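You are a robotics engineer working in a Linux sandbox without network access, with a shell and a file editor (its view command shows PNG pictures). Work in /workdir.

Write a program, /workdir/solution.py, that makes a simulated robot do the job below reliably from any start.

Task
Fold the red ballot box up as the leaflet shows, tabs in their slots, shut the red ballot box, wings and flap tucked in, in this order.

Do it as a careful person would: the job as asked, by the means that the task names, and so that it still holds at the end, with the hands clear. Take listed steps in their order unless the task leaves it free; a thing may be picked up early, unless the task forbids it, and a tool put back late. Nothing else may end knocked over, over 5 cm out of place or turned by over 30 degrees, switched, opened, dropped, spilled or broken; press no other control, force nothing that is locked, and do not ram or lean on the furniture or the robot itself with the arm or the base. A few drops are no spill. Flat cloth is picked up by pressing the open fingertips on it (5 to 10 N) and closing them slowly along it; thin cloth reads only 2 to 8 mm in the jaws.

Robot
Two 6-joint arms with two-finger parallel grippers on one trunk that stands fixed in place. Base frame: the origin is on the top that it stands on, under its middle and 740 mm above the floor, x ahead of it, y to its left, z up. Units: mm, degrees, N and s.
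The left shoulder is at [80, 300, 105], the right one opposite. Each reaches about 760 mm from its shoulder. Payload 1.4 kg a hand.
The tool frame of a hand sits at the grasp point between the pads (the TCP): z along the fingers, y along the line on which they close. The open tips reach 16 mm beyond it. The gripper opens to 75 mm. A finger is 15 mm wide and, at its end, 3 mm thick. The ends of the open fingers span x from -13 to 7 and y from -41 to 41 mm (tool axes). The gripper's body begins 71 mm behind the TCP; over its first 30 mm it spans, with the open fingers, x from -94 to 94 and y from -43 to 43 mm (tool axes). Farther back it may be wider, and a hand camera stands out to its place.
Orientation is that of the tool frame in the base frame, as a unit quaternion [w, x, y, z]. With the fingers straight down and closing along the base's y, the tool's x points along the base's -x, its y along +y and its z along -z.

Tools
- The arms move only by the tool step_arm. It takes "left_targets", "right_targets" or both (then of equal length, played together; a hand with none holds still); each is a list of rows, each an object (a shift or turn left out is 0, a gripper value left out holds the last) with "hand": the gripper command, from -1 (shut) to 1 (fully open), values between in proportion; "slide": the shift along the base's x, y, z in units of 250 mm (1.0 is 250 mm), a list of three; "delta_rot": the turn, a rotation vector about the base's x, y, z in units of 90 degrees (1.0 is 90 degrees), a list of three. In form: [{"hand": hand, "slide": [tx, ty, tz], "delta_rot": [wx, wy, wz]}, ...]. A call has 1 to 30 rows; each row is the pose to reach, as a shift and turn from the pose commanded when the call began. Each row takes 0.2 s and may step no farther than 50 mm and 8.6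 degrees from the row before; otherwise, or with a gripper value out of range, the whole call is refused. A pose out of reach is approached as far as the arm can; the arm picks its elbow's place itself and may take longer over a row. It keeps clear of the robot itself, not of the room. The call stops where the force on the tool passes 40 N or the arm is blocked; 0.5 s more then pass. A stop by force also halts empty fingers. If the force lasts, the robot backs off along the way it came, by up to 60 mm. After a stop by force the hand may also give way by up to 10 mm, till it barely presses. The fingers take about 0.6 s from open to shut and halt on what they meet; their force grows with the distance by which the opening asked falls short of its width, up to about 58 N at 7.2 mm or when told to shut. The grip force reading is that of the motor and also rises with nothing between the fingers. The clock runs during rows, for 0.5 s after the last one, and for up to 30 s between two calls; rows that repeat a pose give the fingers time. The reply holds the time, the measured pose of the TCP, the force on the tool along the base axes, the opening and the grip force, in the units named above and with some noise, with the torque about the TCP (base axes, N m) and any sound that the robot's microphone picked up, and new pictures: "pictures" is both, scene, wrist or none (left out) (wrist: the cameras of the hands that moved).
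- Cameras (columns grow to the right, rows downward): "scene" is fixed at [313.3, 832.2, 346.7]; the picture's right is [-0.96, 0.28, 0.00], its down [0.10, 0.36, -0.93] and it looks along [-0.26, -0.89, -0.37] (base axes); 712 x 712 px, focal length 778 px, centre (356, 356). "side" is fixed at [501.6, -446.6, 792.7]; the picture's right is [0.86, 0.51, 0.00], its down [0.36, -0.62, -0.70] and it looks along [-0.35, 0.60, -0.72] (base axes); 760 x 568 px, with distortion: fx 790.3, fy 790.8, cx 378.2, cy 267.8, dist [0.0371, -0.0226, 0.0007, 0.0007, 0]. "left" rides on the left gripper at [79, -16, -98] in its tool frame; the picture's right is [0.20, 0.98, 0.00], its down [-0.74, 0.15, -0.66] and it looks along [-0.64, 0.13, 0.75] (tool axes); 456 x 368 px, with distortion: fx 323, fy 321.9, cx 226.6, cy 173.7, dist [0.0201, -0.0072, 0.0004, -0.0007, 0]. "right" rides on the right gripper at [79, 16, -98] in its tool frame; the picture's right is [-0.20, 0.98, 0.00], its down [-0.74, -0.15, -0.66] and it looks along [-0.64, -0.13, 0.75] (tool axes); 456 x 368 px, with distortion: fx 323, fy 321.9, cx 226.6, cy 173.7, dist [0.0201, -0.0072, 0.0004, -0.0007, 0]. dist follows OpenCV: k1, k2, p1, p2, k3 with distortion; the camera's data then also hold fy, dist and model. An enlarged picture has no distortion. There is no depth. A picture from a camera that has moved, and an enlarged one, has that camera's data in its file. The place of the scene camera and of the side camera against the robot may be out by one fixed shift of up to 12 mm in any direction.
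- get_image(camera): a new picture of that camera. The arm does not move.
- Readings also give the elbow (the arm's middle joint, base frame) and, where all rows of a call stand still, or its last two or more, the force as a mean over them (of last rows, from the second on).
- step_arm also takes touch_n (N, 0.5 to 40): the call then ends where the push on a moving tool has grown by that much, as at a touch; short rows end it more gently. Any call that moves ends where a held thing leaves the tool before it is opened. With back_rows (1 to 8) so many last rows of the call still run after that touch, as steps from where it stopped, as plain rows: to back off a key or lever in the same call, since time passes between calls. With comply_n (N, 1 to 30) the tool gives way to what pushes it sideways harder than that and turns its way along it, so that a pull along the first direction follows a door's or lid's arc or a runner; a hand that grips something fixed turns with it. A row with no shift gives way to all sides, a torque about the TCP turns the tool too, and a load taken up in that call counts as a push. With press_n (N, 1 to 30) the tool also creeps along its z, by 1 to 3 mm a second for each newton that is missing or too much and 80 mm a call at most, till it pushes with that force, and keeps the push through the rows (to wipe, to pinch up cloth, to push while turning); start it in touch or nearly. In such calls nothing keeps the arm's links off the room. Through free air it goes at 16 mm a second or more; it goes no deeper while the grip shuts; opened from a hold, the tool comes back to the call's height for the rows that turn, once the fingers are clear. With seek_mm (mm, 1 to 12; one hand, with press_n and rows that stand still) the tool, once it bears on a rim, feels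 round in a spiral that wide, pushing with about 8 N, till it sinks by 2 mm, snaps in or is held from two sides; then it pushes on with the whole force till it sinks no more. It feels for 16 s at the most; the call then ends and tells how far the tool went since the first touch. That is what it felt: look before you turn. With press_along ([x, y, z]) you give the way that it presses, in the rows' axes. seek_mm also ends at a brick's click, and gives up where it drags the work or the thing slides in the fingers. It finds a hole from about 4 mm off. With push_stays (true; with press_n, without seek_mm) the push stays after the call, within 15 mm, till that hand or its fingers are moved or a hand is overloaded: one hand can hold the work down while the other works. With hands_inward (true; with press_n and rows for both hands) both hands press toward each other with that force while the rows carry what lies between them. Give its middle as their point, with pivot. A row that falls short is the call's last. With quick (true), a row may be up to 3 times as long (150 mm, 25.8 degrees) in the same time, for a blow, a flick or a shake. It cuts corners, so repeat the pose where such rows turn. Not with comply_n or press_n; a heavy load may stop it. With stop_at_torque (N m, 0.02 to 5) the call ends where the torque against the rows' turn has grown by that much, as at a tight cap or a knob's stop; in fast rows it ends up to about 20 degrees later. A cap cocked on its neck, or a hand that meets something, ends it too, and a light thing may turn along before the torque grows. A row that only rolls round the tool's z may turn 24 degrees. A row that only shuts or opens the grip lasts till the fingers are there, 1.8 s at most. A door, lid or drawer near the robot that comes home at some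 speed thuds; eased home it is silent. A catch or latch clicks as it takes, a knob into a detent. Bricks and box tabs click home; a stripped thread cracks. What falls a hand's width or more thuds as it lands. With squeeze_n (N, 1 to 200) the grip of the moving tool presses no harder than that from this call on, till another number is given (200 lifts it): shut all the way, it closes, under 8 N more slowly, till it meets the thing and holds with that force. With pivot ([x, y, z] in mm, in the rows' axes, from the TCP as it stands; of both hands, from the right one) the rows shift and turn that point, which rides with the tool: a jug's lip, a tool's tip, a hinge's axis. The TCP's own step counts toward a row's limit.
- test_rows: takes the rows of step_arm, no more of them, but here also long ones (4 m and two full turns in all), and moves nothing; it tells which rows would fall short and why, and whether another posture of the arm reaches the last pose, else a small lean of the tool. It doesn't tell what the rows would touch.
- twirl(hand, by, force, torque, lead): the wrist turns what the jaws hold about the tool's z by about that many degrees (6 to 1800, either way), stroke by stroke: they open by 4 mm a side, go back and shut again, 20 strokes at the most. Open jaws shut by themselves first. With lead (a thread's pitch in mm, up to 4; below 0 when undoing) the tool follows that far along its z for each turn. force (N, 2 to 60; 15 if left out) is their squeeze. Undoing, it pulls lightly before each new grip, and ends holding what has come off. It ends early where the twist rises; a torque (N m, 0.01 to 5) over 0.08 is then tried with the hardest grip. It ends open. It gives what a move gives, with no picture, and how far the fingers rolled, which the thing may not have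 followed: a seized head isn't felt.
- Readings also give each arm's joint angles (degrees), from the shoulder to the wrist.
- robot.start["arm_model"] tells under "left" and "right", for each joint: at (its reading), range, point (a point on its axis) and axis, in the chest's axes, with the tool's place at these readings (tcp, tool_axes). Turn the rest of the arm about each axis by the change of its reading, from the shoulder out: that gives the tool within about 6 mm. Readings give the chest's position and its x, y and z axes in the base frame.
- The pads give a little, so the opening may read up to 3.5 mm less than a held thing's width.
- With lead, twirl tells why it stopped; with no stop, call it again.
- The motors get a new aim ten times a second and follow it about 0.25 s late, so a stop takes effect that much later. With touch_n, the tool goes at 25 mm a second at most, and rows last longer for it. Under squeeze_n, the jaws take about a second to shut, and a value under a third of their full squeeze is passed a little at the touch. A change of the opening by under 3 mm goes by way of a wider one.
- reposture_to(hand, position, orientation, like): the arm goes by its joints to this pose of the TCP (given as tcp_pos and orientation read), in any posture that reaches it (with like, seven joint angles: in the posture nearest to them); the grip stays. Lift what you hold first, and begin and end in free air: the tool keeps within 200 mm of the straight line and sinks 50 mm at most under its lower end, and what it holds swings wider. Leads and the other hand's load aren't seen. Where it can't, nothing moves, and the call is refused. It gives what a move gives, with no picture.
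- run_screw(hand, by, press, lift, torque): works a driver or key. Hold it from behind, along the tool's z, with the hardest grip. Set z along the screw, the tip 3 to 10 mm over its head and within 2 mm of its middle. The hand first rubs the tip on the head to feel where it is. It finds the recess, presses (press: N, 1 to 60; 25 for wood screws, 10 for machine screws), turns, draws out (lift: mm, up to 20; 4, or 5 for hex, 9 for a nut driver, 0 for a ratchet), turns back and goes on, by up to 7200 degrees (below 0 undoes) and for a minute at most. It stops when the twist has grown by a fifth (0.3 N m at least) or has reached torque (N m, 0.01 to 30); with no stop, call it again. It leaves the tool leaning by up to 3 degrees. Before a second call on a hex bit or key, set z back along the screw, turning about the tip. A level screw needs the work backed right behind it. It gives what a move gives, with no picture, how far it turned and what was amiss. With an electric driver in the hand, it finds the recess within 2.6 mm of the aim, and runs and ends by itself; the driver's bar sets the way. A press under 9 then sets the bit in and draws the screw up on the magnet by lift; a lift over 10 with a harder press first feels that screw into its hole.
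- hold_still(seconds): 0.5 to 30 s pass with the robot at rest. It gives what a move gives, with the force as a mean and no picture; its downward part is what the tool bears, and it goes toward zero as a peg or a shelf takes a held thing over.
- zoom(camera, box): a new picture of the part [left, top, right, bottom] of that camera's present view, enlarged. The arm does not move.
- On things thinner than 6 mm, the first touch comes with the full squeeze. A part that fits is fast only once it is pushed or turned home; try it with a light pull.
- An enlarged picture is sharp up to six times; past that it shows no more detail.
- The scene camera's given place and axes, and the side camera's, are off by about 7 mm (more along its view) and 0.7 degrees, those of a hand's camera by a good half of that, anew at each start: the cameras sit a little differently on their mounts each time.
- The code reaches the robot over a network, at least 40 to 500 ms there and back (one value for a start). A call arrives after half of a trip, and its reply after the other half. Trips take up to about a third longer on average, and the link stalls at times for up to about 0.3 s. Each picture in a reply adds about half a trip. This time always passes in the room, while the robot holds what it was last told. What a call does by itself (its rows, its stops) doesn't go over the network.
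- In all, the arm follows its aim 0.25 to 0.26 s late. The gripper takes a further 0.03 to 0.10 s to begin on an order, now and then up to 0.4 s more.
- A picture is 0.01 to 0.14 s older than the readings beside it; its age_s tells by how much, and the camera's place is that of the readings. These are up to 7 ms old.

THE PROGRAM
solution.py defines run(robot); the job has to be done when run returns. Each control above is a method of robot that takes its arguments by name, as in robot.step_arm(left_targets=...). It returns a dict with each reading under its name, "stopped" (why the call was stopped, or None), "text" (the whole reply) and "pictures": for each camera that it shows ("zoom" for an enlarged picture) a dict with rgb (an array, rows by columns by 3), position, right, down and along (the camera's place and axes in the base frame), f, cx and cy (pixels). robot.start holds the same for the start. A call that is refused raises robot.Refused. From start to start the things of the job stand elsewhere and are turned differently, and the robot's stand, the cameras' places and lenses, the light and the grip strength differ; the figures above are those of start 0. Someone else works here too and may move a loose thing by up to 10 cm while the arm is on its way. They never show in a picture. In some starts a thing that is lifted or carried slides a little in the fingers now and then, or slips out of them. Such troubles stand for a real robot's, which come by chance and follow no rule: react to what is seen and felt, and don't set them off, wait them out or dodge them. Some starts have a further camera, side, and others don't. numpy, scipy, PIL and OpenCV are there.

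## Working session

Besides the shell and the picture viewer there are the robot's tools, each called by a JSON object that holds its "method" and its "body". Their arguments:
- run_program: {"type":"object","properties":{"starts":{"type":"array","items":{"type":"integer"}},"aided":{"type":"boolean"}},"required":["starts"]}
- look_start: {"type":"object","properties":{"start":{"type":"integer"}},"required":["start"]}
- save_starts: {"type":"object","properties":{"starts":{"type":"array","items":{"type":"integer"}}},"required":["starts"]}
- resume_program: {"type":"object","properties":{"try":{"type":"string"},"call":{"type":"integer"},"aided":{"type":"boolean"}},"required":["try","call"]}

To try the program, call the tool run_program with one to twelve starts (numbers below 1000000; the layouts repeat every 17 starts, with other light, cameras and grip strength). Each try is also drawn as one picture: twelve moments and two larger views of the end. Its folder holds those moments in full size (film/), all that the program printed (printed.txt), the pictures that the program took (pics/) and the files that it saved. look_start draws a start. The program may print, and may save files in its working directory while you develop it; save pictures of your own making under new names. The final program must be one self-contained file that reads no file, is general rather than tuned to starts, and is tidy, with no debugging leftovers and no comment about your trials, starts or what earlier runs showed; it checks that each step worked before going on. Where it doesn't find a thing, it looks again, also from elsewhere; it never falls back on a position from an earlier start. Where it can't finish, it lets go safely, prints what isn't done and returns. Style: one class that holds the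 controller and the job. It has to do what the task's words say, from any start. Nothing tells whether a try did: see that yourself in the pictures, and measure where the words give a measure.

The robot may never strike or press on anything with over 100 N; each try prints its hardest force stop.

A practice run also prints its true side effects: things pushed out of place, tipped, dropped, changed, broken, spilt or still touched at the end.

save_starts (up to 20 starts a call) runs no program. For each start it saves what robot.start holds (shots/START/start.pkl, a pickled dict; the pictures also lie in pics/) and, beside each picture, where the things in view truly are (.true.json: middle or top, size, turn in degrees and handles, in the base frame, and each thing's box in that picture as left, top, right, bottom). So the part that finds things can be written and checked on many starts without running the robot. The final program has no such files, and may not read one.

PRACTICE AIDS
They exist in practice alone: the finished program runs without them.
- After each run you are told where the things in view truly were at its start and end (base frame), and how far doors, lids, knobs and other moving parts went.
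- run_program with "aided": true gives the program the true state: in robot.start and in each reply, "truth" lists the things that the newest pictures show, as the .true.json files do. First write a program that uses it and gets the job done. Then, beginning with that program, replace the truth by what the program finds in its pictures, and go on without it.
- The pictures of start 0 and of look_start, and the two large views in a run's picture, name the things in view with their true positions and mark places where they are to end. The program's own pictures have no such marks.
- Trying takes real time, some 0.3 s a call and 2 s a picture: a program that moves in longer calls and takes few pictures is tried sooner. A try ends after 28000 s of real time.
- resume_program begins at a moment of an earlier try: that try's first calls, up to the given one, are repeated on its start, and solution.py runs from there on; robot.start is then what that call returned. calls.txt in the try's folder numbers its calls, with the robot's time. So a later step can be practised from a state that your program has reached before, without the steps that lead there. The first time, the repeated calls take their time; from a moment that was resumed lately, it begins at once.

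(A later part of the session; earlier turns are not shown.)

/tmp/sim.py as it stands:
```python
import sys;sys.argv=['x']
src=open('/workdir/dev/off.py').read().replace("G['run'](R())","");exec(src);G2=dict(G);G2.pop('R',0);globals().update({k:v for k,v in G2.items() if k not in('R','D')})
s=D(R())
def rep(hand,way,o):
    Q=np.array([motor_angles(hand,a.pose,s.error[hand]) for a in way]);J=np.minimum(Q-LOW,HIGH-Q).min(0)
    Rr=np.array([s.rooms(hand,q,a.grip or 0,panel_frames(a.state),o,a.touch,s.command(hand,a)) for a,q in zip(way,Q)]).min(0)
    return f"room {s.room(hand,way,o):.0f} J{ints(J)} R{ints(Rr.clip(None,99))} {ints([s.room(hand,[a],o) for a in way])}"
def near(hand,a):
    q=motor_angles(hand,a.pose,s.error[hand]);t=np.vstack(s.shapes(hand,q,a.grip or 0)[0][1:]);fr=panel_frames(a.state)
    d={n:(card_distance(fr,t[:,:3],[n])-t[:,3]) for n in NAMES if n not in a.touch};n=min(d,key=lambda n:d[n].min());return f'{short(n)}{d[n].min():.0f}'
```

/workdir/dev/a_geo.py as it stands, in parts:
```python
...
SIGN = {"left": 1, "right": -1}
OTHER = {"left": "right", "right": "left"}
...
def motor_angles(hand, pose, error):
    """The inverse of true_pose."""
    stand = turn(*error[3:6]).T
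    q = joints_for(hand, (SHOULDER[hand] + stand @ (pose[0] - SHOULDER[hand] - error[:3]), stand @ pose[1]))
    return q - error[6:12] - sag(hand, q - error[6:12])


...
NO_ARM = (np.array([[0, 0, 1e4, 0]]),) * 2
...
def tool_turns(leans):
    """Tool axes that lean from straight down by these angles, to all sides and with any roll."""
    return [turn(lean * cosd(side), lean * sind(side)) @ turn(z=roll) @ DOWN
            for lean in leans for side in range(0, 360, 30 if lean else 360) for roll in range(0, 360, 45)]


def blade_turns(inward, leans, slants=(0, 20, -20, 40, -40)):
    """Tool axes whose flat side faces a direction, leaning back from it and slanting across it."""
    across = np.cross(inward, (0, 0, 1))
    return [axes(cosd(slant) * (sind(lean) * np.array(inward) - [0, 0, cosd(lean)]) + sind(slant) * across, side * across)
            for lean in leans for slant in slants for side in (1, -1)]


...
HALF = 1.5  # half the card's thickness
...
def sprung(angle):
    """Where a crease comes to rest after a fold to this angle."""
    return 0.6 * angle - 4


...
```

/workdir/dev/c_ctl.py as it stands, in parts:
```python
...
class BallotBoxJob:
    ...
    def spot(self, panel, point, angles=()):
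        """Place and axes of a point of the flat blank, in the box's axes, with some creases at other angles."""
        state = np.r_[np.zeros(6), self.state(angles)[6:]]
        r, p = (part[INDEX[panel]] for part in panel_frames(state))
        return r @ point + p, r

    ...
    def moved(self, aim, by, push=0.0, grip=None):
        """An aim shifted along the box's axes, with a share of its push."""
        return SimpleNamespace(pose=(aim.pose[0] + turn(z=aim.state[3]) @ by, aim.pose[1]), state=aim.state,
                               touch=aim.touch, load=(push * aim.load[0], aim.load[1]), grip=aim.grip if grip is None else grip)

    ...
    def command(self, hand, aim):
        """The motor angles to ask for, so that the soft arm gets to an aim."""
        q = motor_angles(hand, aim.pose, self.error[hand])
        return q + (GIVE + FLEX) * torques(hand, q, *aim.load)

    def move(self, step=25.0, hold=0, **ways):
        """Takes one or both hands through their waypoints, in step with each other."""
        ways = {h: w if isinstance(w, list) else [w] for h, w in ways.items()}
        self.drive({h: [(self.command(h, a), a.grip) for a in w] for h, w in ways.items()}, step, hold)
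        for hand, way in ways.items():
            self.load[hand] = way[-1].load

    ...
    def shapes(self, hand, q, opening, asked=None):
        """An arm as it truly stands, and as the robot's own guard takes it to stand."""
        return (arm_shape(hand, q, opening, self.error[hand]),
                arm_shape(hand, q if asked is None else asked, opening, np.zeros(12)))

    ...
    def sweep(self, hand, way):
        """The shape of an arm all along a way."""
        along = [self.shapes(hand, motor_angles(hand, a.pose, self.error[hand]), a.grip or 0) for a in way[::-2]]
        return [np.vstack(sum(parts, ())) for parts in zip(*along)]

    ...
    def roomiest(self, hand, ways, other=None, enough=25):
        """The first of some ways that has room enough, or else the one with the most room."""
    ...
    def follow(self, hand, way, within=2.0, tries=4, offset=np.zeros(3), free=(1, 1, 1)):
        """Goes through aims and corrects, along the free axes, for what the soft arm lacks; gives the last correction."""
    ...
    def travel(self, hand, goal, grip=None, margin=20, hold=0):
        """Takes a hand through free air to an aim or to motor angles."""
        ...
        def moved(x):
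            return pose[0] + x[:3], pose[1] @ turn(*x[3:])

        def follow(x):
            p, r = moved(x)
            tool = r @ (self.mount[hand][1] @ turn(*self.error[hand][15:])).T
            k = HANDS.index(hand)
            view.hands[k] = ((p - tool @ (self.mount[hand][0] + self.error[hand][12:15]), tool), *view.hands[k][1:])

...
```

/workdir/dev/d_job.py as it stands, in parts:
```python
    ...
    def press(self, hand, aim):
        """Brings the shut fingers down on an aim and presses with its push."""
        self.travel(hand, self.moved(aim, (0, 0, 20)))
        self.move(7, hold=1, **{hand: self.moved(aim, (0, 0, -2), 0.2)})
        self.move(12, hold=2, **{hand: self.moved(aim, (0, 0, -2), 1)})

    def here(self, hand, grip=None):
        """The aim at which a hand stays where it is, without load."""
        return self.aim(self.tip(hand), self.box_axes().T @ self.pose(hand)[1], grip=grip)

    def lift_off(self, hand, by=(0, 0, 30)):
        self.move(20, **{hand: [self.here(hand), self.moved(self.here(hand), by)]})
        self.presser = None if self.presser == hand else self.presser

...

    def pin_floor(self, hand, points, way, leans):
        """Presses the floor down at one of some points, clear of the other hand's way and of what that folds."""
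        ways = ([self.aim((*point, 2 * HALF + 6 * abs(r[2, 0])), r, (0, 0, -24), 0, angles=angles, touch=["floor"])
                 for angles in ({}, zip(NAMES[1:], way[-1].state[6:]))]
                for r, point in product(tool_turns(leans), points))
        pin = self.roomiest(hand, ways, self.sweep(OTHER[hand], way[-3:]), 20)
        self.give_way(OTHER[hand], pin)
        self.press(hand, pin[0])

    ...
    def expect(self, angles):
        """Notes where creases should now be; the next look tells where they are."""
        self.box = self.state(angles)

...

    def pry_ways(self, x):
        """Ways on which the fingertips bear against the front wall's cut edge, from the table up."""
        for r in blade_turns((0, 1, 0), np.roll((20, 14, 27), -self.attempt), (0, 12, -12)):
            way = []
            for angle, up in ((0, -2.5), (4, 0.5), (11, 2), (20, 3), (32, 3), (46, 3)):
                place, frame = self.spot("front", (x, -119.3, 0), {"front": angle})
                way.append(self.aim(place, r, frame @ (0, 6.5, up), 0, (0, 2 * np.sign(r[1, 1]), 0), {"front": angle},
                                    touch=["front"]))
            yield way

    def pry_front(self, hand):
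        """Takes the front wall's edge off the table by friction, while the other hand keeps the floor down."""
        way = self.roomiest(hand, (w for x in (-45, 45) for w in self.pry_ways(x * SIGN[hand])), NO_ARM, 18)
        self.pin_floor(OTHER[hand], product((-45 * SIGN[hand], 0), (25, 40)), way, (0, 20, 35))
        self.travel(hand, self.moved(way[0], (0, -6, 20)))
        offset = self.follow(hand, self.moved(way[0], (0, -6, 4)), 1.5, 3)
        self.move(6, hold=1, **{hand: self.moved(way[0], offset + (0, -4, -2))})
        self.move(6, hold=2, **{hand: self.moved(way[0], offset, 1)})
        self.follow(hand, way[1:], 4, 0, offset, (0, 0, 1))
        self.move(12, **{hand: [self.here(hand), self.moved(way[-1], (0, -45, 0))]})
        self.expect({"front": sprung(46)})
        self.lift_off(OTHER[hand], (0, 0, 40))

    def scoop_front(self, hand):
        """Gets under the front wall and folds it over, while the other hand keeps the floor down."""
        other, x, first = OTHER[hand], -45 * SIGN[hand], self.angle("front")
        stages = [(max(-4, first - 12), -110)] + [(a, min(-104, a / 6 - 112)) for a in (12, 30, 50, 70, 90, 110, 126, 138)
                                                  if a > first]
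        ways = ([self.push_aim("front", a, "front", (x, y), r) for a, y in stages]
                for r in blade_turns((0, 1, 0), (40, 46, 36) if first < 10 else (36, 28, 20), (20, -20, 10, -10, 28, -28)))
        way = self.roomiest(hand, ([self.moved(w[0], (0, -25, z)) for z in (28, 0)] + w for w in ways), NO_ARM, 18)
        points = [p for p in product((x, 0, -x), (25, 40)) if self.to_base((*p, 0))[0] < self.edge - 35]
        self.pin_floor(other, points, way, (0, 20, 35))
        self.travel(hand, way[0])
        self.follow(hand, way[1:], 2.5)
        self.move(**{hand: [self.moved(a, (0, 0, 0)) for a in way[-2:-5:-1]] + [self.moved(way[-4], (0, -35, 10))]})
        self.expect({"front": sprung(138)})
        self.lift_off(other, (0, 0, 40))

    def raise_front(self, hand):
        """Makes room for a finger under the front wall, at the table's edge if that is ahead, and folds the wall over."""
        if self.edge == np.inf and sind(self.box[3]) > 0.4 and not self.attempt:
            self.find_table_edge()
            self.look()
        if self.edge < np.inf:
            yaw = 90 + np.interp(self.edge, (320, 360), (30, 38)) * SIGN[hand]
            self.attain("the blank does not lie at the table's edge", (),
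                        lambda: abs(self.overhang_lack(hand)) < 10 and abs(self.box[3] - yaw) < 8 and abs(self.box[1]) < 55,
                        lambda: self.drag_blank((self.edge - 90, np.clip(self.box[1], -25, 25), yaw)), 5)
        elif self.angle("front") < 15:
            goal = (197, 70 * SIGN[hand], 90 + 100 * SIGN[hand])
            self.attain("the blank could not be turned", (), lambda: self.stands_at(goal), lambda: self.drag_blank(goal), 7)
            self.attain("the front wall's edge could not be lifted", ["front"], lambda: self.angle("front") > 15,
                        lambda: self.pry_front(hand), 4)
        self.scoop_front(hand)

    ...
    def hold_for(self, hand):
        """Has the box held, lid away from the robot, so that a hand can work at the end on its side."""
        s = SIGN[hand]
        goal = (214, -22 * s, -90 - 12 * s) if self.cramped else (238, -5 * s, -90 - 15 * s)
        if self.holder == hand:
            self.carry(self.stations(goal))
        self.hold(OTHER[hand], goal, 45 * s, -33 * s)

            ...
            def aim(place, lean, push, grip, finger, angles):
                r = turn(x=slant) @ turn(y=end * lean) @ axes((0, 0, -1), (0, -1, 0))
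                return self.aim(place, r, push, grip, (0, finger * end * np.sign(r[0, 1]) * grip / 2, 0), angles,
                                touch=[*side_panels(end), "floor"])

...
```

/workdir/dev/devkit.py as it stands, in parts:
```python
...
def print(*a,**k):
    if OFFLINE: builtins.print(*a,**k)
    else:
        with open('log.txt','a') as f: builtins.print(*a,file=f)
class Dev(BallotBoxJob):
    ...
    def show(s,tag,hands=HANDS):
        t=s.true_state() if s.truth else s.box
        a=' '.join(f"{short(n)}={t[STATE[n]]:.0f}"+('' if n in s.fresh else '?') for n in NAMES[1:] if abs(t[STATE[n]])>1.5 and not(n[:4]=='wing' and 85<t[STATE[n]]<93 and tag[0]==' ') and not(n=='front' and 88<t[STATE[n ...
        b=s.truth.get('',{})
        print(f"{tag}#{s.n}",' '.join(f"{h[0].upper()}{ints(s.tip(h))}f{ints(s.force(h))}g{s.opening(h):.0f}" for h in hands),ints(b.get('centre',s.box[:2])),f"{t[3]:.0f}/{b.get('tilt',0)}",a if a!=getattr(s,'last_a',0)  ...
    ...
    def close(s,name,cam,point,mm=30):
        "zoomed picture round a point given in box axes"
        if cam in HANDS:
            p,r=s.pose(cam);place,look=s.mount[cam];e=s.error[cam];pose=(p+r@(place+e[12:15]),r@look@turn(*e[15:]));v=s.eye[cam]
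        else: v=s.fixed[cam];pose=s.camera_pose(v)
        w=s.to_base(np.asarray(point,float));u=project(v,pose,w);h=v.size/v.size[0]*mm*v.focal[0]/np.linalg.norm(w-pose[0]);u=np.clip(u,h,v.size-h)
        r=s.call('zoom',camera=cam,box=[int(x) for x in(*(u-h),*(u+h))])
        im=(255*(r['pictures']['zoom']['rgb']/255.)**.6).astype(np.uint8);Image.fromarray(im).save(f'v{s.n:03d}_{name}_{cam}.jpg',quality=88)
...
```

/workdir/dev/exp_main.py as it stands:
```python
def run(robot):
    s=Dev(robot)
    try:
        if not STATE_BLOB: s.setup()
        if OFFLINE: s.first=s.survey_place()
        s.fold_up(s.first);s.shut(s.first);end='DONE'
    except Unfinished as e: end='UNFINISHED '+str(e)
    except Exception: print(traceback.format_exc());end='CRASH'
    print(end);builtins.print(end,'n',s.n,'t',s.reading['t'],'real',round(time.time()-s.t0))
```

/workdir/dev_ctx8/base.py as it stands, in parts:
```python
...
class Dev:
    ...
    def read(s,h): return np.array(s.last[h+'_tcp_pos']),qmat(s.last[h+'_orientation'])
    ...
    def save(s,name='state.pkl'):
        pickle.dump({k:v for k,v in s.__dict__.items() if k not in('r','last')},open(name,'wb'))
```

{"method": "resume_program", "body": {"try": "064_start21", "call": 104, "aided": true}}

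```text
start 21: the program ran to its end; ended at 298 s after 38 calls; force stops 1, the hardest at 40 N; side effects: ballot box is still touched; picture: runs/066_start21/film.png
truly, at the start (base frame, mm): red ballot box middle [127.0, 11.0, 2.0], turned -83.0 degrees; red ballot box left lid wing middle [287.0, 142.0, 2.0], turned to 0.0 degrees (shut 90.0, open 0.0); red ballot box left back ear middle [198.0, 141.0, 2.0], turned to 0.0 degrees (shut 90.0, open 0.0); loudspeaker middle [463.0, -500.0, 76.0], turned -90.0 degrees; red ballot box left inner wall middle [103.0, 209.0, 2.0], turned to 0.0 degrees (shut 90.0, open 0.0); red ballot box right lid wing middle [314.0, -77.0, 2.0], turned to 0.0 degrees (shut 90.0, open 0.0); red ballot box left wall top middle [107.0, 175.0, 2.0], turned to 0.0 degrees (shut 90.0, open 0.0); ballot box leaflet middle [511.0, 115.0, 133.0], turned -77.0 degrees; red ballot box left outer wall middle [111.0, 140.0, 2.0], turned to -0.0 degrees (shut 90.0, open 0.0); red ballot box right back ear middle [227.0, -97.0, 2.0], turned to -0.0 degrees (shut 90.0, open 0.0); red ballot box lid middle [301.0, 32.0, 2.0], turned to -0.0 degrees (shut 90.0, open 0.0); red ballot box tuck flap middle [382.0, 42.0, 2.0], turned to -0.0 degrees (shut 90.0, open 0.0); red ballot box right inner wall middle [151.0, -186.0, 2.0], turned to 0.0 degrees (shut 90.0, open 0.0); red ballot box right wall top middle [147.0, -152.0, 2.0], turned to 0.0 degrees (shut 90.0, open 0.0); red ballot box back wall middle [214.0, 22.0, 2.0], turned to -0.0 degrees (shut 90.0, open 0.0); red ballot box right outer wall middle [143.0, -118.0, 2.0], turned to -0.0 degrees (shut 90.0, open 0.0)
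truly, at the end (base frame, mm): red ballot box middle [197.0, -71.0, 2.0], turned -12.0 degrees; red ballot box front wall middle [179.0, -157.0, 2.0], turned to 0.0 degrees (shut 90.0, open 0.0); red ballot box back wall middle [216.0, 15.0, 2.0], turned to -0.0 degrees (shut 90.0, open 0.0); red ballot box right front ear middle [296.0, -181.0, 2.0], turned to 0.3 degrees (shut 90.0, open 0.0); red ballot box right outer wall middle [324.0, -98.0, 2.0], turned to 0.2 degrees (shut 90.0, open 0.0); red ballot box right back ear middle [333.0, -12.0, 2.0], turned to 0.4 degrees (shut 90.0, open 0.0); red ballot box right wall top middle [358.0, -106.0, 2.0], turned to 0.6 degrees (shut 90.0, open 0.0); red ballot box lid middle [234.0, 100.0, 2.0], turned to 0.0 degrees (shut 90.0, open 0.0); red ballot box right inner wall middle [392.0, -113.0, 2.0], turned to -0.0 degrees (shut 90.0, open 0.0); red ballot box right lid wing middle [342.0, 77.0, 2.0], turned to 0.4 degrees (shut 90.0, open 0.0); red ballot box left front ear middle [62.0, -130.0, 2.0], turned to 0.4 degrees (shut 90.0, open 0.0); red ballot box left back ear middle [98.0, 39.0, 2.0], turned to 0.2 degrees (shut 90.0, open 0.0); red ballot box left outer wall middle [70.0, -43.0, 2.0], turned to 0.0 degrees (shut 90.0, open 0.0); red ballot box left wall top middle [36.0, -36.0, 2.0], turned to -0.0 degrees (shut 90.0, open 0.0); red ballot box left lid wing middle [127.0, 123.0, 2.0], turned to 0.1 degrees (shut 90.0, open 0.0); red ballot box tuck flap middle [252.0, 181.0, 2.0], turned to 0.2 degrees (shut 90.0, open 0.0)
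truly, parts that move: red ballot box left lid wing turns from 90 (shut) to 0 (open) degrees: 0 at the start, 0 to 0.1 on the way, 0.1 at the end; red ballot box left back ear turns from 90 (shut) to 0 (open) degrees: 0 at the start, 0 to 0.2 on the way, 0.2 at the end; red ballot box left inner wall turns from 90 (shut) to 0 (open) degrees: 0 at the start, 0 to 0 on the way, 0 at the end; red ballot box right lid wing turns from 90 (shut) to 0 (open) degrees: 0 at the start, 0 to 0.4 on the way, 0.4 at the end; red ballot box left wall top turns from 90 (shut) to 0 (open) degrees: 0 at the start, 0 to 0 on the way, -0 at the end; red ballot box left outer wall turns from 90 (shut) to 0 (open) degrees: -0 at the start, -0 to 0.1 on the way, 0 at the end; red ballot box right back ear turns from 90 (shut) to 0 (open) degrees: -0 at the start, -0 to 0.4 on the way, 0.4 at the end; red ballot box lid turns from 90 (shut) to 0 (open) degrees: -0 at the start, -0 to -0 on the way, 0 at the end
13]f[-0,-3,-1]g40 [197,-72,2] -12/0 F=2
lift#117 R[54,-76,35]f[-0,-1,-0]g40 [197,-72,2] -12/0 
lift#118 R[54,-71,42]f[0,-0,-2]g40 [197,-72,2] -12/0 
lift#119 R[55,-66,51]f[-0,-1,0]g40 [197,-72,2] -12/0 
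back#120 R[54,-76,32]f[-0,-0,1]g40 [197,-72,2] -12/0 
off#121 R[44,-132,39]f[-1,0,-0]g40 [197,-72,2] -12/0 
VAR 15 6 0
 lack[-1,-3,-3]off[0,0,0]#123 R[46,-105,12]f[-0,-0,0]g40 [197,-72,2] -12/0 
 lack[0,-1,0]off[-1,-3,-2]#124 R[45,-108,9]f[0,-0,1]g40 [197,-72,2] -12/0 
down#125 R[45,-108,8]f[0,-1,11]g40 [197,-72,2] -12/0 
push#126 R[43,-106,7]f[-0,-8,9]g40 [197,-72,2] -12/0 
[ 2.2  6.3 -2.2] [-1.  -2.8 -2.3]
lift#127 R[55,-67,51]f[-1,0,-1]g40 [197,-72,2] -12/0 
back#128 R[54,-77,31]f[0,2,1]g40 [197,-72,2] -12/0 
off#129 R[42,-134,41]f[-1,1,-1]g40 [197,-72,2] -12/0 
VAR 8 8 0
 lack[-1,-1,-3]off[0,0,0]#131 R[46,-107,10]f[1,-1,0]g40 [197,-72,2] -12/0 
 lack[1,0,0]off[-1,-1,-3]#132 R[44,-109,7]f[-0,1,1]g40 [197,-72,2] -12/0 
down#133 R[45,-108,5]f[-0,-1,8]g40 [197,-72,2] -12/0 
push#134 R[43,-107,5]f[1,-11,9]g41 [197,-72,2] -12/0 
[ 2.5  7.  -1.8] [-1.1 -1.  -2.8]
lift#135 R[60,-53,50]f[0,-1,-0]g40 [197,-72,2] -12/0 
back#136 R[57,-64,29]f[0,0,1]g40 [197,-72,2] -12/0 
off#137 R[44,-132,37]f[0,-0,-0]g40 [197,-72,2] -12/0 
VAR 28 6 0
 lack[0,1,-2]off[0,0,0]#139 R[45,-112,15]f[0,0,0]g40 [197,-72,2] -12/0 
 lack[-1,1,-0]off[0,1,-2]#140 R[46,-111,14]f[-0,-0,0]g40 [197,-72,2] -12/0 
down#141 R[46,-111,14]f[0,-3,11]g40 [197,-72,2] -12/0 
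TEXT 142 ['stopped in row 9 (left hand): the force on the tool passed its limit at 40 N (the readings are from after the stop); the commanded pose is now the measured one']
Traceback (most recent call last):
  File "solution.py", line 2014, in run
    s.move(5,hold=2,**{hand:s.moved(way[0],offset+(0,0,-1),1)});s.show('push',[hand])
    ~~~~~~^^^^^^^^^^^^^^^^^^^^^^^^^^^^^^^^^^^^^^^^^^^^^^^^^^^^^
  File "solution.py", line 761, in move
    self.drive({h: [(self.command(h, a), a.grip) for a in w] for h, w in ways.items()}, step, hold)
    ~~~~~~~~~~^^^^^^^^^^^^^^^^^^^^^^^^^^^^^^^^^^^^^^^^^^^^^^^^^^^^^^^^^^^^^^^^^^^^^^^^^^^^^^^^^^^^^
  File "solution.py", line 1900, in drive
    return super().drive(ways,*a,**k)
           ~~~~~~~~~~~~~^^^^^^^^^^^^^
  File "solution.py", line 799, in drive
    raise Unfinished(reply["stopped"] or "a pose was out of reach")
<run_path>.Unfinished: stopped in row 9 (left hand): the force on the tool passed its limit at 40 N (the readings are from after the stop); the commanded pose is now the measured one
```

```bash
cd /workdir && head -16 runs/066_start21/log.txt | cut -c1-200; tail -5 runs/066_start21/calls.txt | cut -c1-300; grep -n 'apex\|gauge\|right' runs/064_start21/log.txt | head -5 | cut -c1-500
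```

```text
VAR 15 6 1
 lack[-2,-1,-3]off[0,0,0]#111 R[47,-108,12]f[-0,-0,-0]g40 [197,-72,2] -12/0 
 lack[0,1,0]off[-2,-1,-2]#112 R[45,-110,9]f[0,0,0]g40 [197,-72,2] -12/0 
down#113 R[46,-109,8]f[-0,-1,8]g40 [197,-72,2] -12/0 
push#114 R[44,-106,7]f[1,-10,9]g41 [197,-72,2] -12/0 
[ 1.3  6.2 -2.2] [-1.7 -0.6 -2.1]
lift#115 R[44,-107,7]f[1,-5,-1]g41 [197,-72,2] -12/0 
lift#116 R[44,-106,13]f[-0,-3,-1]g40 [197,-72,2] -12/0 F=2
lift#117 R[54,-76,35]f[-0,-1,-0]g40 [197,-72,2] -12/0 
lift#118 R[54,-71,42]f[0,-0,-2]g40 [197,-72,2] -12/0 
lift#119 R[55,-66,51]f[-0,-1,0]g40 [197,-72,2] -12/0 
back#120 R[54,-76,32]f[-0,-0,1]g40 [197,-72,2] -12/0 
off#121 R[44,-132,39]f[-1,0,-0]g40 [197,-72,2] -12/0 
VAR 15 6 0
 lack[-1,-3,-3]off[0,0,0]#123 R[46,-105,12]f[-0,-0,0]g40 [197,-72,2] -12/0 
 lack[0,-1,0]off[-1,-3,-2]#124 R[45,-108,9]f[0,-0,1]g40 [197,-72,2] -12/0 
138 291.3 s step_arm
139 292.5 s step_arm
140 293.7 s step_arm
141 295.0 s step_arm
142 297.6 s step_arm
2:share [0.99, 0.95] apexes 0
5:share [0.99, 0.95, 0.85, 0.91, 0.9, 0.78, 0.86, 0.9, 0.99, 0.95, 1.0, 0.34, 0.89, 0.36, 0.93, 0.85, 0.83, 0.62, 0.74, 0.85, 0.25, 0.3] apexes 6
6:[125.4  13.7   0.  276.8] {'left': array([ 1. , -1.9,  2.9,  0.1, -0.8, -0. ,  0.5, -0.4,  0.5, -0.7,  1.4, -1.5, -2.2,  0.1,  3.9,  0.1, -0. ,  0. ]), 'right': array([-29.4,  -6.9,  -1.4,  -0.2,  -0.9,  -0. ,  -0.6,  -0.5,  -0.3,  -7. ,  -2.1,   4.4,  -4.2,   0.8,   1.4,   0.5,  -0.2,   0.1]), 'scene': array([-10.7,  -4.4,  -5.8,  -0.2,   0.5,  -0.1]), 'side': array([ 1.1,  0.3, -1.3,  0.1,  0.2,  0.4])}
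7:gauge [-1.6  3.1  0. ] 359.7820336685651
```

```bash
cd /workdir && for d in runs/062*; do grep 'apexes [1-9]' $d/log.txt | cut -c1-160; grep "'left': array" $d/log.txt | sed "s/'scene.*//; s/.*'left': array//; s/  */ /g" | cut -c1-260; done; ls runs/064_start21/pics | head -50 | tr '\n' ' '
```

```text
share [0.87, 0.99, 0.88, 0.96, 0.88, 0.87, 0.95, 0.84, 0.86, 0.83, 0.94, 0.7, 0.97, 0.85, 0.84, 0.89, 0.89, 0.85, 0.83, 0.67, 1.0, 0.61] apexes 6
([-7.7, 0.4, 3.9, 0.4, -0.9, 0. , -0.2, -0.4, 0.7, -3. , -0.5, 0.5, -0.3, 1.5, 2.2, -0.1, -0.5, 0.4]), 'right': array([11.6, 6.4, -5.5, 0.3, -0.8, 0.1, 0.8, -0.1, -0.7, 3. , 2.8, -2.3, -0.6, -2.1, -3.1, 0.2, -0.1, 0.4]), 
share [0.84, 0.98, 0.7, 0.8, 0.88, 0.89, 0.89, 0.8, 0.05, 0.73, 0.87, 0.7, 0.86, 0.88, 0.95, 0.7, 0.97, 0.9, 0.93, 0.81, 1.0, 0.15] apexes 6
([-11.8, -3.3, -1.1, -0.1, -1.3, -0. , 0.4, 0.3, -0.6, -2.7, 1.7, -1.8, 2.7, -3. , -1. , -0. , 0. , -0.1]), 'right': array([-30.6, 0.7, -0.9, -0.3, -1.3, -0. , -0.3, 0.2, -1.1, -6.3, -0.3, -2.3, 0.2, 1.7, -5.5, 0.2, 0.3, 0.2]), 
share [0.86, 0.99, 0.54, 0.95, 0.88, 0.95, 0.86, 0.91, 0.9, 0.72, 0.87, 0.69, 0.98, 0.84, 0.72, 0.96, 0.5, 0.91, 0.86, 0.82, 0.0, 0.57] apexes 6
([ 6.3, -1.3, -0.9, -0.1, -1.3, -0. , 0.7, -0. , 0.1, 1.1, 2.1, 2.1, 1.7, -1. , -2.4, -1. , -0.6, 0.2]), 'right': array([-8.2, 7.7, 2.6, 0. , -0.9, -0. , -0.6, -0.3, 0.8, -3.1, -0.5, -7.3, -3.5, 0.6, 3.7, -0.3, -0.5, 0.2]), 
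share [0.97, 0.98, 0.91, 0.89, 0.98, 0.91, 0.91, 0.63, 0.9, 0.78, 0.87, 0.69, 0.58, 0.9, 0.9, 0.79, 0.84, 0.91, 0.86, 0.83, 0.5, 0.34] apexes 6
([-14.2, -4. , -0.2, 0.2, -0.5, 0. , -0.2, -0.6, -0.6, -3. , -0. , -2.5, -0.6, -1.6, -3.2, -0.2, -0.4, -0.5]), 'right': array([ 1. , 3.9, -2.7, -0. , -1.3, 0.1, 1. , -0.2, -0.2, 0.1, 2.7, 0. , 2. , -0.8, 2. , 0.2, 0.2, 0.4]), 
share [0.98, 0.98, 0.98, 0.55, 0.79, 0.83, 0.92, 0.87, 0.9, 0.87, 0.88, 0.67, 0.75, 0.83, 0.98, 0.73, 0.85, 0.86, 0.65, 0.67, 0.57, 0.53] apexes 6
([ 1.8, -0.1, -3.3, -0.1, -1. , -0. , 0.2, -0.4, -0.4, 0.4, 0.1, 1.6, -5.4, 1.7, 3.5, 0.1, -0.2, -0.1]), 'right': array([15. , -4.8, -0.8, -0.5, -0.6, 0. , 0.6, -0.5, 0.5, 2.6, 0.3, 4.8, 4.7, 2. , -3.3, 0. , -0.2, -0. ]), 
share [0.84, 0.98, 0.41, 0.95, 0.8, 0.58, 0.85, 0.98, 0.98, 0.82, 0.91, 0.68, 0.97, 0.83, 0.73, 0.69, 0.93, 0.72, 0.77, 0.82, 0.0, 0.53] apexes 6
([ 5.4, 2.6, -2.2, -0.3, -1. , -0. , 0.3, 0.1, -0.1, 1. , -0.5, 2.8, -7.8, 2. , 9.2, 0.5, 0. , -0.2]), 'right': array([-7.2, 2.8, -0.3, -0.2, -0.9, -0. , -0. , 0.2, -0.4, -1.9, -0.2, -3.2, -2. , -0.6, 4.4, -0. , 0.1, 0.1]), 
share [0.83, 0.99, 0.67, 0.84, 0.87, 0.92, 0.74, 0.4, 0.54, 0.7, 0.0, 0.56, 0.9, 0.84, 0.79, 0.65, 0.83, 0.89, 0.9, 0.75, 0.66, 0.9] apexes 6
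([ 0.9, 3.8, 1.3, -0.5, -1. , 0. , -0.1, 0.2, 0.2, -0.8, -1.1, 2.4, -3.1, -0.3, 0.9, -0.4, -0.2, 0.2]), 'right': array([-9.8, 2.6, -1.6, -0.3, -0.7, 0. , 0.3, -0.2, -0.9, -1.5, 1.9, 2.7, -2.8, 0. , -1.9, -0.2, 0.4, -0.1]), 
share [0.8, 0.99, 0.89, 0.68, 0.78, 0.9, 0.65, 0.75, 0.85, 0.81, 0.57, 0.6, 0.99, 0.65, 0.91, 0.95, 0.91, 0.88, 0.98, 0.89, 1.0, 0.51] apexes 6
([-4.1, 3.1, 4.1, -0. , -0.8, 0. , -0.2, -0.2, 0.9, -2.1, -0.8, 5. , 6.8, 5.6, 2.6, 0. , -0.1, -0.4]), 'right': array([-3.9, 2.7, 0.6, 0.2, -1. , 0. , 0.2, -0.5, 0.6, -1.9, 0.5, -0.3, 1.6, 4.3, -6.4, -0.4, 0.1, 0.5]), 
share [0.89, 0.98, 0.93, 0.89, 0.98, 0.88, 0.89, 0.98, 0.77, 0.44, 1.0, 0.59, 0.88, 0.97, 0.92, 0.49, 0.72, 0.84, 0.93, 0.93, 0.62, 0.41] apexes 6
([10.4, -1. , -1.3, -0. , -0.8, -0. , 0.5, -0.1, -0.1, 2. , 1.7, 2.4, 4.9, -0.5, -4.7, 0.4, -0.2, -0. ]), 'right': array([ 6.7, 0.3, -6.1, 0.2, -0.9, 0. , 0.3, -0.5, -0.6, 1.5, 0.8, 0.8, 0.3, -1.1, -3.2, 0.3, -0.1, -0.1]), 
share [0.86, 0.97, 0.8, 0.94, 0.91, 0.75, 0.86, 0.81, 0.97, 0.97, 0.84, 0.73, 0.98, 0.85, 0.79, 0.85, 0.91, 0.84, 0.66, 0.91, 0.93, 0.73] apexes 6
([-7.2, -0.4, 4.1, -0.1, -0.8, 0. , -0.2, -0.2, 0.9, -3.1, -0.2, 0.7, -2.4, -1.4, 3.9, -0.1, 0. , 0.2]), 'right': array([11.7, 4.8, -7.3, 0.2, -0.6, 0.1, 0.8, -0.2, -1.3, 3.6, 2.6, -2.4, -3.1, -0.9, 4.6, -0.3, 0.1, 0.1]), 
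000_left.json 000_left.png 000_right.json 000_right.png 000_scene.json 000_scene.png 000_side.json 000_side.png 003_scene.json 003_scene.png 004_side.json 004_side.png 005_scene.json 005_scene.png 006_side.json 006_side.png 009_left.json 009_left.png 011_left.json 011_left.png 014_left.json 014_left.png 017_left.json 017_left.png 020_left.json 020_left.png 022_left.json 022_left.png 025_left.json 025_left.png 027_left.json 027_left.png 030_left.json 030_left.png 032_left.json 032_left.png 035_scene.json 035_scene.png 036_side.json 036_side.png 038_right.json 038_right.png 041_right.json 041_right.png 043_right.json 043_right.png 046_right.json 046_right.png 048_right.json 048_right.png 
```

```bash
cd /workdir && cat > dev/exp.py <<'E'
def run(robot):
    s=Dev(robot);hand='right'
    try:
        def ways(lean,radial,grip=40):
            for x in (45,-45,20):
              for r in blade_turns((0,1,0),(lean,),(0,6,-6)):
                way=[]
                for angle,up in ((0,-1),(3,1),(10,3),(18,3.3),(26,3.3),(36,3.3)):
                    place,frame=s.spot('front',(x,-119.3,-1.5),{'front':angle})
                    way.append(s.aim(place,r,frame@(0,radial,up),grip,(0,-np.sign(r[1,1])*grip/2,0),{'front':angle},touch=['front']))
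                yield way
        pinned=False
        for lean,radial,split in ((15,10,1),(15,14,1),(15,12,0),(28,12,0)):
            print('VAR',lean,radial,split)
            way=s.roomiest(hand,ways(lean,radial),NO_ARM,12)
            if not pinned:
                ws=([s.aim((*p,3+6*abs(r[2,0])),r,(0,-3,-19),0,touch=['floor'])] for r,p in product(tool_turns((0,20)),[(45,10),(45,25)]))
                s.press('left',s.roomiest('left',ws,s.sweep(hand,way[-3:]),20)[0]);pinned=True;s.show('pin')
            s.travel(hand,s.moved(way[0],(0,-9,20)))
            offset=s.follow(hand,s.moved(way[0],(0,-9,4)),1.5,3)
            s.move(6,hold=1,**{hand:s.moved(way[0],offset+(0,-8,-3))});s.show('down',[hand])
            if split and radial==10: s.close('down','side',(45,-119,3),25);s.close('down','right',(45,-119,3),25)
            s.move(5,hold=2,**{hand:s.moved(way[0],offset*(1,0,1)+(0,0,-1),1)});s.show('push')
            if split and radial==10: s.close('push','side',(45,-119,3),25);s.close('push','right',(45,-119,3),25)
            offset=offset*(1,0,0)
            if split:
                for a in way[1:]: s.move(3,**{hand:s.moved(a,offset,1)});s.show('lift',[hand])
            else: s.move(4,**{hand:[s.moved(a,offset,1) for a in way[1:]]});s.show('lift',[hand])
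            s.move(12,**{hand:[s.here(hand),s.moved(way[-1],(0,-45,0))]});s.show('off')
            if s.truth['front']['now']>4: break
    except Exception: print(traceback.format_exc()[-300:])
E
./mk 064_start21 104
```

```text
/workdir/runs/064_start21/ck_104.pkl call 104
```

{"method": "resume_program", "body": {"try": "064_start21", "call": 104, "aided": true}}

```text
start 21: the program ran to its end; ended at 258 s after 20 calls; force stops 0; side effects: ballot box is still touched; picture: runs/067_start21/film.png
truly, at the start (base frame, mm): red ballot box middle [127.0, 11.0, 2.0], turned -83.0 degrees; red ballot box left lid wing middle [287.0, 142.0, 2.0], turned to 0.0 degrees (shut 90.0, open 0.0); red ballot box left back ear middle [198.0, 141.0, 2.0], turned to 0.0 degrees (shut 90.0, open 0.0); loudspeaker middle [463.0, -500.0, 76.0], turned -90.0 degrees; red ballot box left inner wall middle [103.0, 209.0, 2.0], turned to 0.0 degrees (shut 90.0, open 0.0); red ballot box right lid wing middle [314.0, -77.0, 2.0], turned to 0.0 degrees (shut 90.0, open 0.0); red ballot box left wall top middle [107.0, 175.0, 2.0], turned to 0.0 degrees (shut 90.0, open 0.0); ballot box leaflet middle [511.0, 115.0, 133.0], turned -77.0 degrees; red ballot box left outer wall middle [111.0, 140.0, 2.0], turned to -0.0 degrees (shut 90.0, open 0.0); red ballot box right back ear middle [227.0, -97.0, 2.0], turned to -0.0 degrees (shut 90.0, open 0.0); red ballot box lid middle [301.0, 32.0, 2.0], turned to -0.0 degrees (shut 90.0, open 0.0); red ballot box tuck flap middle [382.0, 42.0, 2.0], turned to -0.0 degrees (shut 90.0, open 0.0); red ballot box right inner wall middle [151.0, -186.0, 2.0], turned to 0.0 degrees (shut 90.0, open 0.0); red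 ballot box right wall top middle [147.0, -152.0, 2.0], turned to 0.0 degrees (shut 90.0, open 0.0); red ballot box back wall middle [214.0, 22.0, 2.0], turned to -0.0 degrees (shut 90.0, open 0.0); red ballot box right outer wall middle [143.0, -118.0, 2.0], turned to -0.0 degrees (shut 90.0, open 0.0)
truly, at the end (base frame, mm): red ballot box middle [197.0, -72.0, 2.0], turned -12.0 degrees; red ballot box back wall middle [216.0, 14.0, 2.0], turned to 0.0 degrees (shut 90.0, open 0.0); red ballot box front wall middle [178.0, -158.0, 2.0], turned to 0.0 degrees (shut 90.0, open 0.0); red ballot box right front ear middle [295.0, -182.0, 2.0], turned to 0.3 degrees (shut 90.0, open 0.0); red ballot box right outer wall middle [324.0, -100.0, 2.0], turned to 0.0 degrees (shut 90.0, open 0.0); red ballot box right back ear middle [333.0, -13.0, 2.0], turned to 0.3 degrees (shut 90.0, open 0.0); red ballot box right wall top middle [358.0, -107.0, 2.0], turned to 0.6 degrees (shut 90.0, open 0.0); red ballot box lid middle [234.0, 99.0, 2.0], turned to 0.0 degrees (shut 90.0, open 0.0); red ballot box right inner wall middle [391.0, -114.0, 2.0], turned to -0.0 degrees (shut 90.0, open 0.0); red ballot box right lid wing middle [342.0, 75.0, 2.0], turned to 0.4 degrees (shut 90.0, open 0.0); red ballot box left back ear middle [98.0, 39.0, 2.0], turned to 0.2 degrees (shut 90.0, open 0.0); red ballot box left outer wall middle [70.0, -44.0, 2.0], turned to 0.1 degrees (shut 90.0, open 0.0); red ballot box left front ear middle [61.0, -131.0, 2.0], turned to 0.5 degrees (shut 90.0, open 0.0); red ballot box left wall top middle [36.0, -36.0, 2.0], turned to -0.0 degrees (shut 90.0, open 0.0); red ballot box left lid wing middle [127.0, 123.0, 2.0], turned to 0.1 degrees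 (shut 90.0, open 0.0); red ballot box tuck flap middle [252.0, 179.0, 2.0], turned to 0.3 degrees (shut 90.0, open 0.0)
truly, parts that move: red ballot box left lid wing turns from 90 (shut) to 0 (open) degrees: 0 at the start, 0 to 0.1 on the way, 0.1 at the end; red ballot box left back ear turns from 90 (shut) to 0 (open) degrees: 0 at the start, 0 to 0.2 on the way, 0.2 at the end; red ballot box left inner wall turns from 90 (shut) to 0 (open) degrees: 0 at the start, 0 to 0 on the way, 0 at the end; red ballot box right lid wing turns from 90 (shut) to 0 (open) degrees: 0 at the start, 0 to 0.4 on the way, 0.4 at the end; red ballot box left wall top turns from 90 (shut) to 0 (open) degrees: 0 at the start, 0 to 0 on the way, -0 at the end; red ballot box left outer wall turns from 90 (shut) to 0 (open) degrees: -0 at the start, -0 to 0.1 on the way, 0.1 at the end; red ballot box right back ear turns from 90 (shut) to 0 (open) degrees: -0 at the start, -0 to 0.3 on the way, 0.3 at the end; red ballot box lid turns from 90 (shut) to 0 (open) degrees: -0 at the start, -0 to -0 on the way, 0 at the end
```

```bash
cd /workdir && cut -c1-170 runs/067*/log.txt; ls runs/067*/*.jpg
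```

```text
VAR 15 10 1
pin#108 L[42,24,6]f[-0,2,21]g0 R[4,-91,168]f[0,-0,-0]g75 [197,-72,2] -12/0 
 lack[-3,-0,-2]off[0,0,0]#111 R[48,-109,11]f[-0,-0,-0]g40 [197,-72,2] -12/0 
 lack[1,2,2]off[-3,-0,-1]#112 R[44,-111,7]f[1,-1,0]g40 [197,-72,2] -12/0 
 lack[1,2,2]off[-2,1,0]#113 R[44,-111,7]f[-0,-1,-0]g40 [197,-72,2] -12/0 
 lack[1,0,0]off[-0,3,2]#114 R[44,-109,9]f[-1,-1,0]g40 [197,-72,2] -12/0 
down#115 R[47,-107,8]f[0,-1,5]g40 [197,-72,2] -12/0 
push#118 L[42,23,6]f[0,3,21]g0 R[44,-109,7]f[0,-13,4]g41 [197,-72,2] -12/0 
lift#121 R[44,-109,6]f[1,-13,-1]g41 [197,-72,2] -12/0 
lift#122 R[44,-109,11]f[1,-14,-2]g41 [197,-72,2] -12/0 F=5
lift#123 R[43,-108,17]f[-0,-11,-2]g41 [197,-72,2] -12/0 F=10
TEXT 124 ['right hand out of reach, approached as far as the arm can: row 3 (row 3: the arm would meet the other arm; short by 4.0 mm and 0.0 degrees)']
^^^^^^^^^^^^^^^^^^^^^^^^^
  File "solution.py", line 1900, in drive
    return super().drive(ways,*a,**k)
           ~~~~~~~~~~~~~^^^^^^^^^^^^^
  File "solution.py", line 799, in drive
    raise Unfinished(reply["stopped"] or "a pose was out of reach")
<run_path>.Unfinished: a pose was out of reach

runs/067_start21/v116_down_side.jpg
runs/067_start21/v117_down_right.jpg
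runs/067_start21/v119_push_side.jpg
runs/067_start21/v120_push_right.jpg
```

```bash
cd /workdir && python3 -c "
from PIL import Image
import glob
f=sorted(glob.glob('runs/067*/v*.jpg'));im=Image.new('RGB',(900,800))
for k,n in enumerate(f): im.paste(Image.open(n).resize((450,380)),((k%2)*450,(k//2)*400))
im.save('pics/m.png')"
```

```text
(no output)
```

View /workdir/pics/m.png

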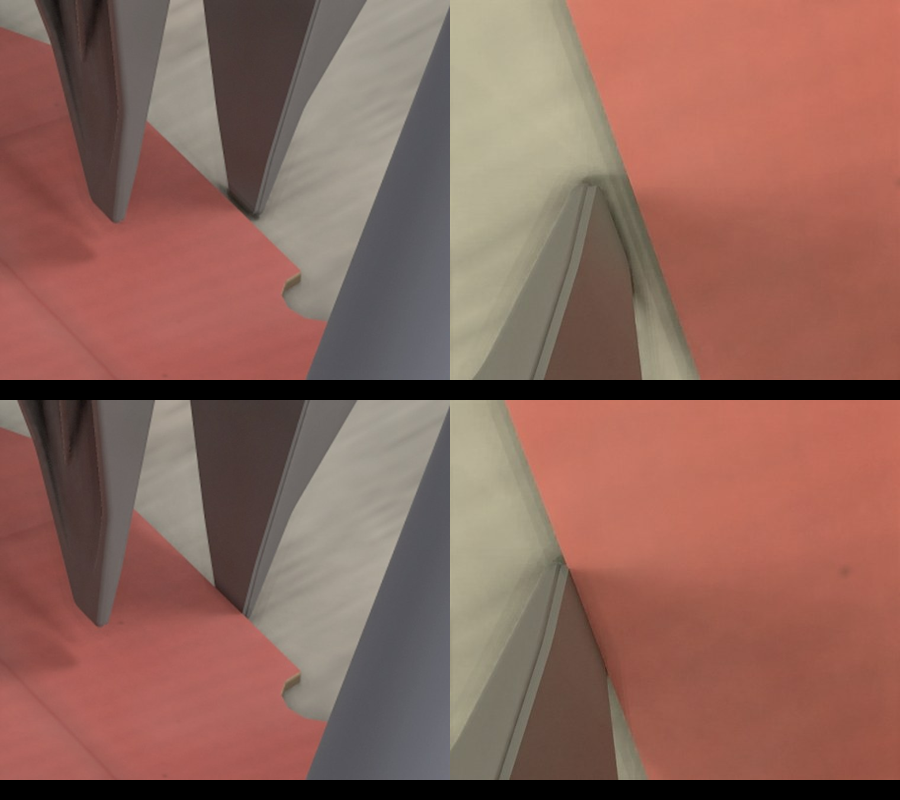

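```bash
cd /workdir && python3 - <<'E'
p='dev/c_ctl.py';t=open(p).read()
t=t.replace("""        along = [self.shapes(hand, motor_angles(hand, a.pose, self.error[hand]), a.grip or 0) for a in way[::-2]]
""","""        along = [self.shapes(hand, motor_angles(hand, a.pose, self.error[hand]), a.grip or 0, self.command(hand, a))
                 for a in way[::-2]]
""")
open(p,'w').write(t)
p='dev/d_job.py';t=open(p).read()
old=t[t.index('    def pry_ways'):t.index('    def scoop_front')]
new='''    def pry_ways(self, x):
        """Ways on which the outer finger bears hard against the front wall's cut edge, from the table up."""
        for r in blade_turns((0, 1, 0), (15,), (0, 6, -6)):
            way = []
            for angle, up in ((0, -1), (3, 1), (10, 3), (18, 3.3), (27, 3.3), (38, 3.3)):
                place, frame = self.spot("front", (x, -119.3, -HALF), {"front": angle})
                way.append(self.aim(place, r, frame @ (0, 10 + self.attempt, up), 40, (0, -20 * np.sign(r[1, 1]), 0),
                                    {"front": angle}, touch=["front"]))
            yield way

    def pry_front(self, hand):
        """Takes the front wall's edge off the table by friction, while the other hand keeps the floor down."""
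        way = self.roomiest(hand, (w for x in (-45, 45) for w in self.pry_ways(x * SIGN[hand])), NO_ARM, 18)
        self.pin_floor(OTHER[hand], product((-45 * SIGN[hand], 0), (25, 40)), way, (0, -3, -19))
        self.travel(hand, self.moved(way[0], (0, -10, 20)))
        offset = self.follow(hand, self.moved(way[0], (0, -10, 4)), 1.5, 3) * (1, 0, 1)
        self.move(6, hold=1, **{hand: self.moved(way[0], offset + (0, -9, -3))})
        self.move(5, hold=2, **{hand: self.moved(way[0], offset + (0, 0, -1), 1)})
        self.move(4, **{hand: [self.moved(a, offset * (1, 0, 0), 1) for a in way[1:]]})
        self.move(12, **{hand: [self.here(hand), self.moved(way[-1], (0, -45, 0))]})
        self.expect({"front": sprung(38)})
        self.lift_off(OTHER[hand], (0, 0, 40))

'''
t=t.replace(old,new)
t=t.replace('''    def pin_floor(self, hand, points, way, leans):''','''    def pin_floor(self, hand, points, way, push=(0, 0, -24)):''')
t=t.replace("r, (0, 0, -24), 0, angles=angles, touch=[\"floor\"])","r, push, 0, angles=angles, touch=[\"floor\"])")
t=t.replace("product(tool_turns(leans), points))","product(tool_turns((0, 20, 35)), points))")
t=t.replace("self.pin_floor(other, points, way, (0, 20, 35))","self.pin_floor(other, points, way)")
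t=t.replace('''        elif self.angle("front") < 15:''','''        elif self.angle("front") < 10:''').replace('''lambda: self.angle("front") > 15,''','''lambda: self.angle("front") > 10,''')
open(p,'w').write(t)
E
grep -n pin_floor dev/d_job.py; cp dev/exp_main.py dev/exp.py; ./mk 064_start21 104; python3 dev/off.py 2>&1 | cut -c1-150 | head -12
```

```text
36:    def pin_floor(self, hand, points, way, push=(0, 0, -24)):
138:        self.pin_floor(OTHER[hand], product((-45 * SIGN[hand], 0), (25, 40)), way, (0, -3, -19))
157:        self.pin_floor(other, points, way)
/workdir/runs/064_start21/ck_104.pkl call 104
STEP the front wall is not raised ['front'] t 214.5 real 0
STEP the front wall's edge could not be lifted ['front'] t 214.5 real 0
 plan right [95,8,49,9543,15,19,187] z [-17,58,-80] x [-98,-10,14] q [20,4,129,40,56,28] 0.3s
STEP the back wall is not raised ['back', 'front', 'lid', 'back ear+', 'back ear-'] t 304.59999999999985 real 5
STEP a side wall is not raised ['outer-', 'front ear-', 'back ear-'] t 373.4000000000001 real 8
STEP the front ear is not folded in ['front ear-', 'back ear-'] t 373.4000000000001 real 8
 plan left [75,43,56,42,41,10,118] z [64,-0,-77] x [-77,-0,-64] q [49,-11,141,24,55,-43] 0.2s
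STEP the back ear is not folded in ['back ear-', 'front ear-'] t 457.30000000000007 real 12
Trouble: the left hand has no room to work.
STEP the back ear is not folded in ['back ear-', 'front ear-'] t 482.50000000000006 real 15
 plan left [64,81,76,45,14,2,167] z [59,49,-64] x [-49,-41,-77] q [47,-11,149,-10,78,-7] 0.6s
STEP the tabs are not in their slots ['outer-', 'top-', 'inner-'] t 550.1 real 19
```

```bash
cd /workdir && sed -i 's/^s.leaflet=.*/print(s.leaflet)/' /tmp/e9.py && sed -i "s/for a,R in p.imap(one,.*/for a,R in p.imap(one,[(h,x,y*SIGN[h],-90-d*SIGN[h]) for h in HANDS for x in (216,206) for y in (-10,-28) for d in (12,15,18)]): print(a,ints(R),flush=True)/" /tmp/e9.py; time python3 /tmp/e9.py
```

```text
[  1.    0.1  -0.5 426.2]
('left', 216, -10, -102) [28,10,7,10,22,16,9]
('left', 216, -10, -105) [28,10,7,10,22,19,2]
('left', 216, -10, -108) [28,11,2,5,17,19,-10]
('left', 216, -28, -102) [20,10,7,7,22,16,9]
('left', 216, -28, -105) [19,10,7,10,22,19,7]
('left', 216, -28, -108) [21,10,3,10,21,19,-5]
('left', 206, -10, -102) [26,10,7,8,22,13,9]
('left', 206, -10, -105) [28,10,7,10,20,18,9]
('left', 206, -10, -108) [28,10,5,10,22,19,0]
('left', 206, -28, -102) [15,10,7,7,22,14,13]
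('left', 206, -28, -105) [16,10,7,9,20,16,9]
('left', 206, -28, -108) [20,10,7,10,22,19,5]
('right', 216, 10, -78) [28,11,17,10,17,16,15]
('right', 216, 10, -75) [28,11,12,10,22,19,15]
('right', 216, 10, -72) [28,11,9,10,22,19,15]
('right', 216, 28, -78) [20,10,17,7,17,16,15]
('right', 216, 28, -75) [19,11,10,10,22,19,15]
('right', 216, 28, -72) [21,11,9,10,22,19,15]
('right', 206, 10, -78) [26,10,17,8,17,13,14]
('right', 206, 10, -75) [28,11,17,10,17,18,15]
('right', 206, 10, -72) [28,11,13,10,22,19,15]
('right', 206, 28, -78) [15,10,17,7,17,14,15]
('right', 206, 28, -75) [16,9,17,9,20,16,15]
('right', 206, 28, -72) [20,11,11,10,22,19,15]
real	0m19.930s
user	0m37.792s
sys	0m0.094s
```

```bash
cd /workdir && sed -i 's/goal = (214, -22 \* s, -90 - 12 \* s) if/goal = (208, -18 * s, -90 - 14 * s) if/' dev/d_job.py && ./mk 064_start21 104
```

```text
/workdir/runs/064_start21/ck_104.pkl call 104
```

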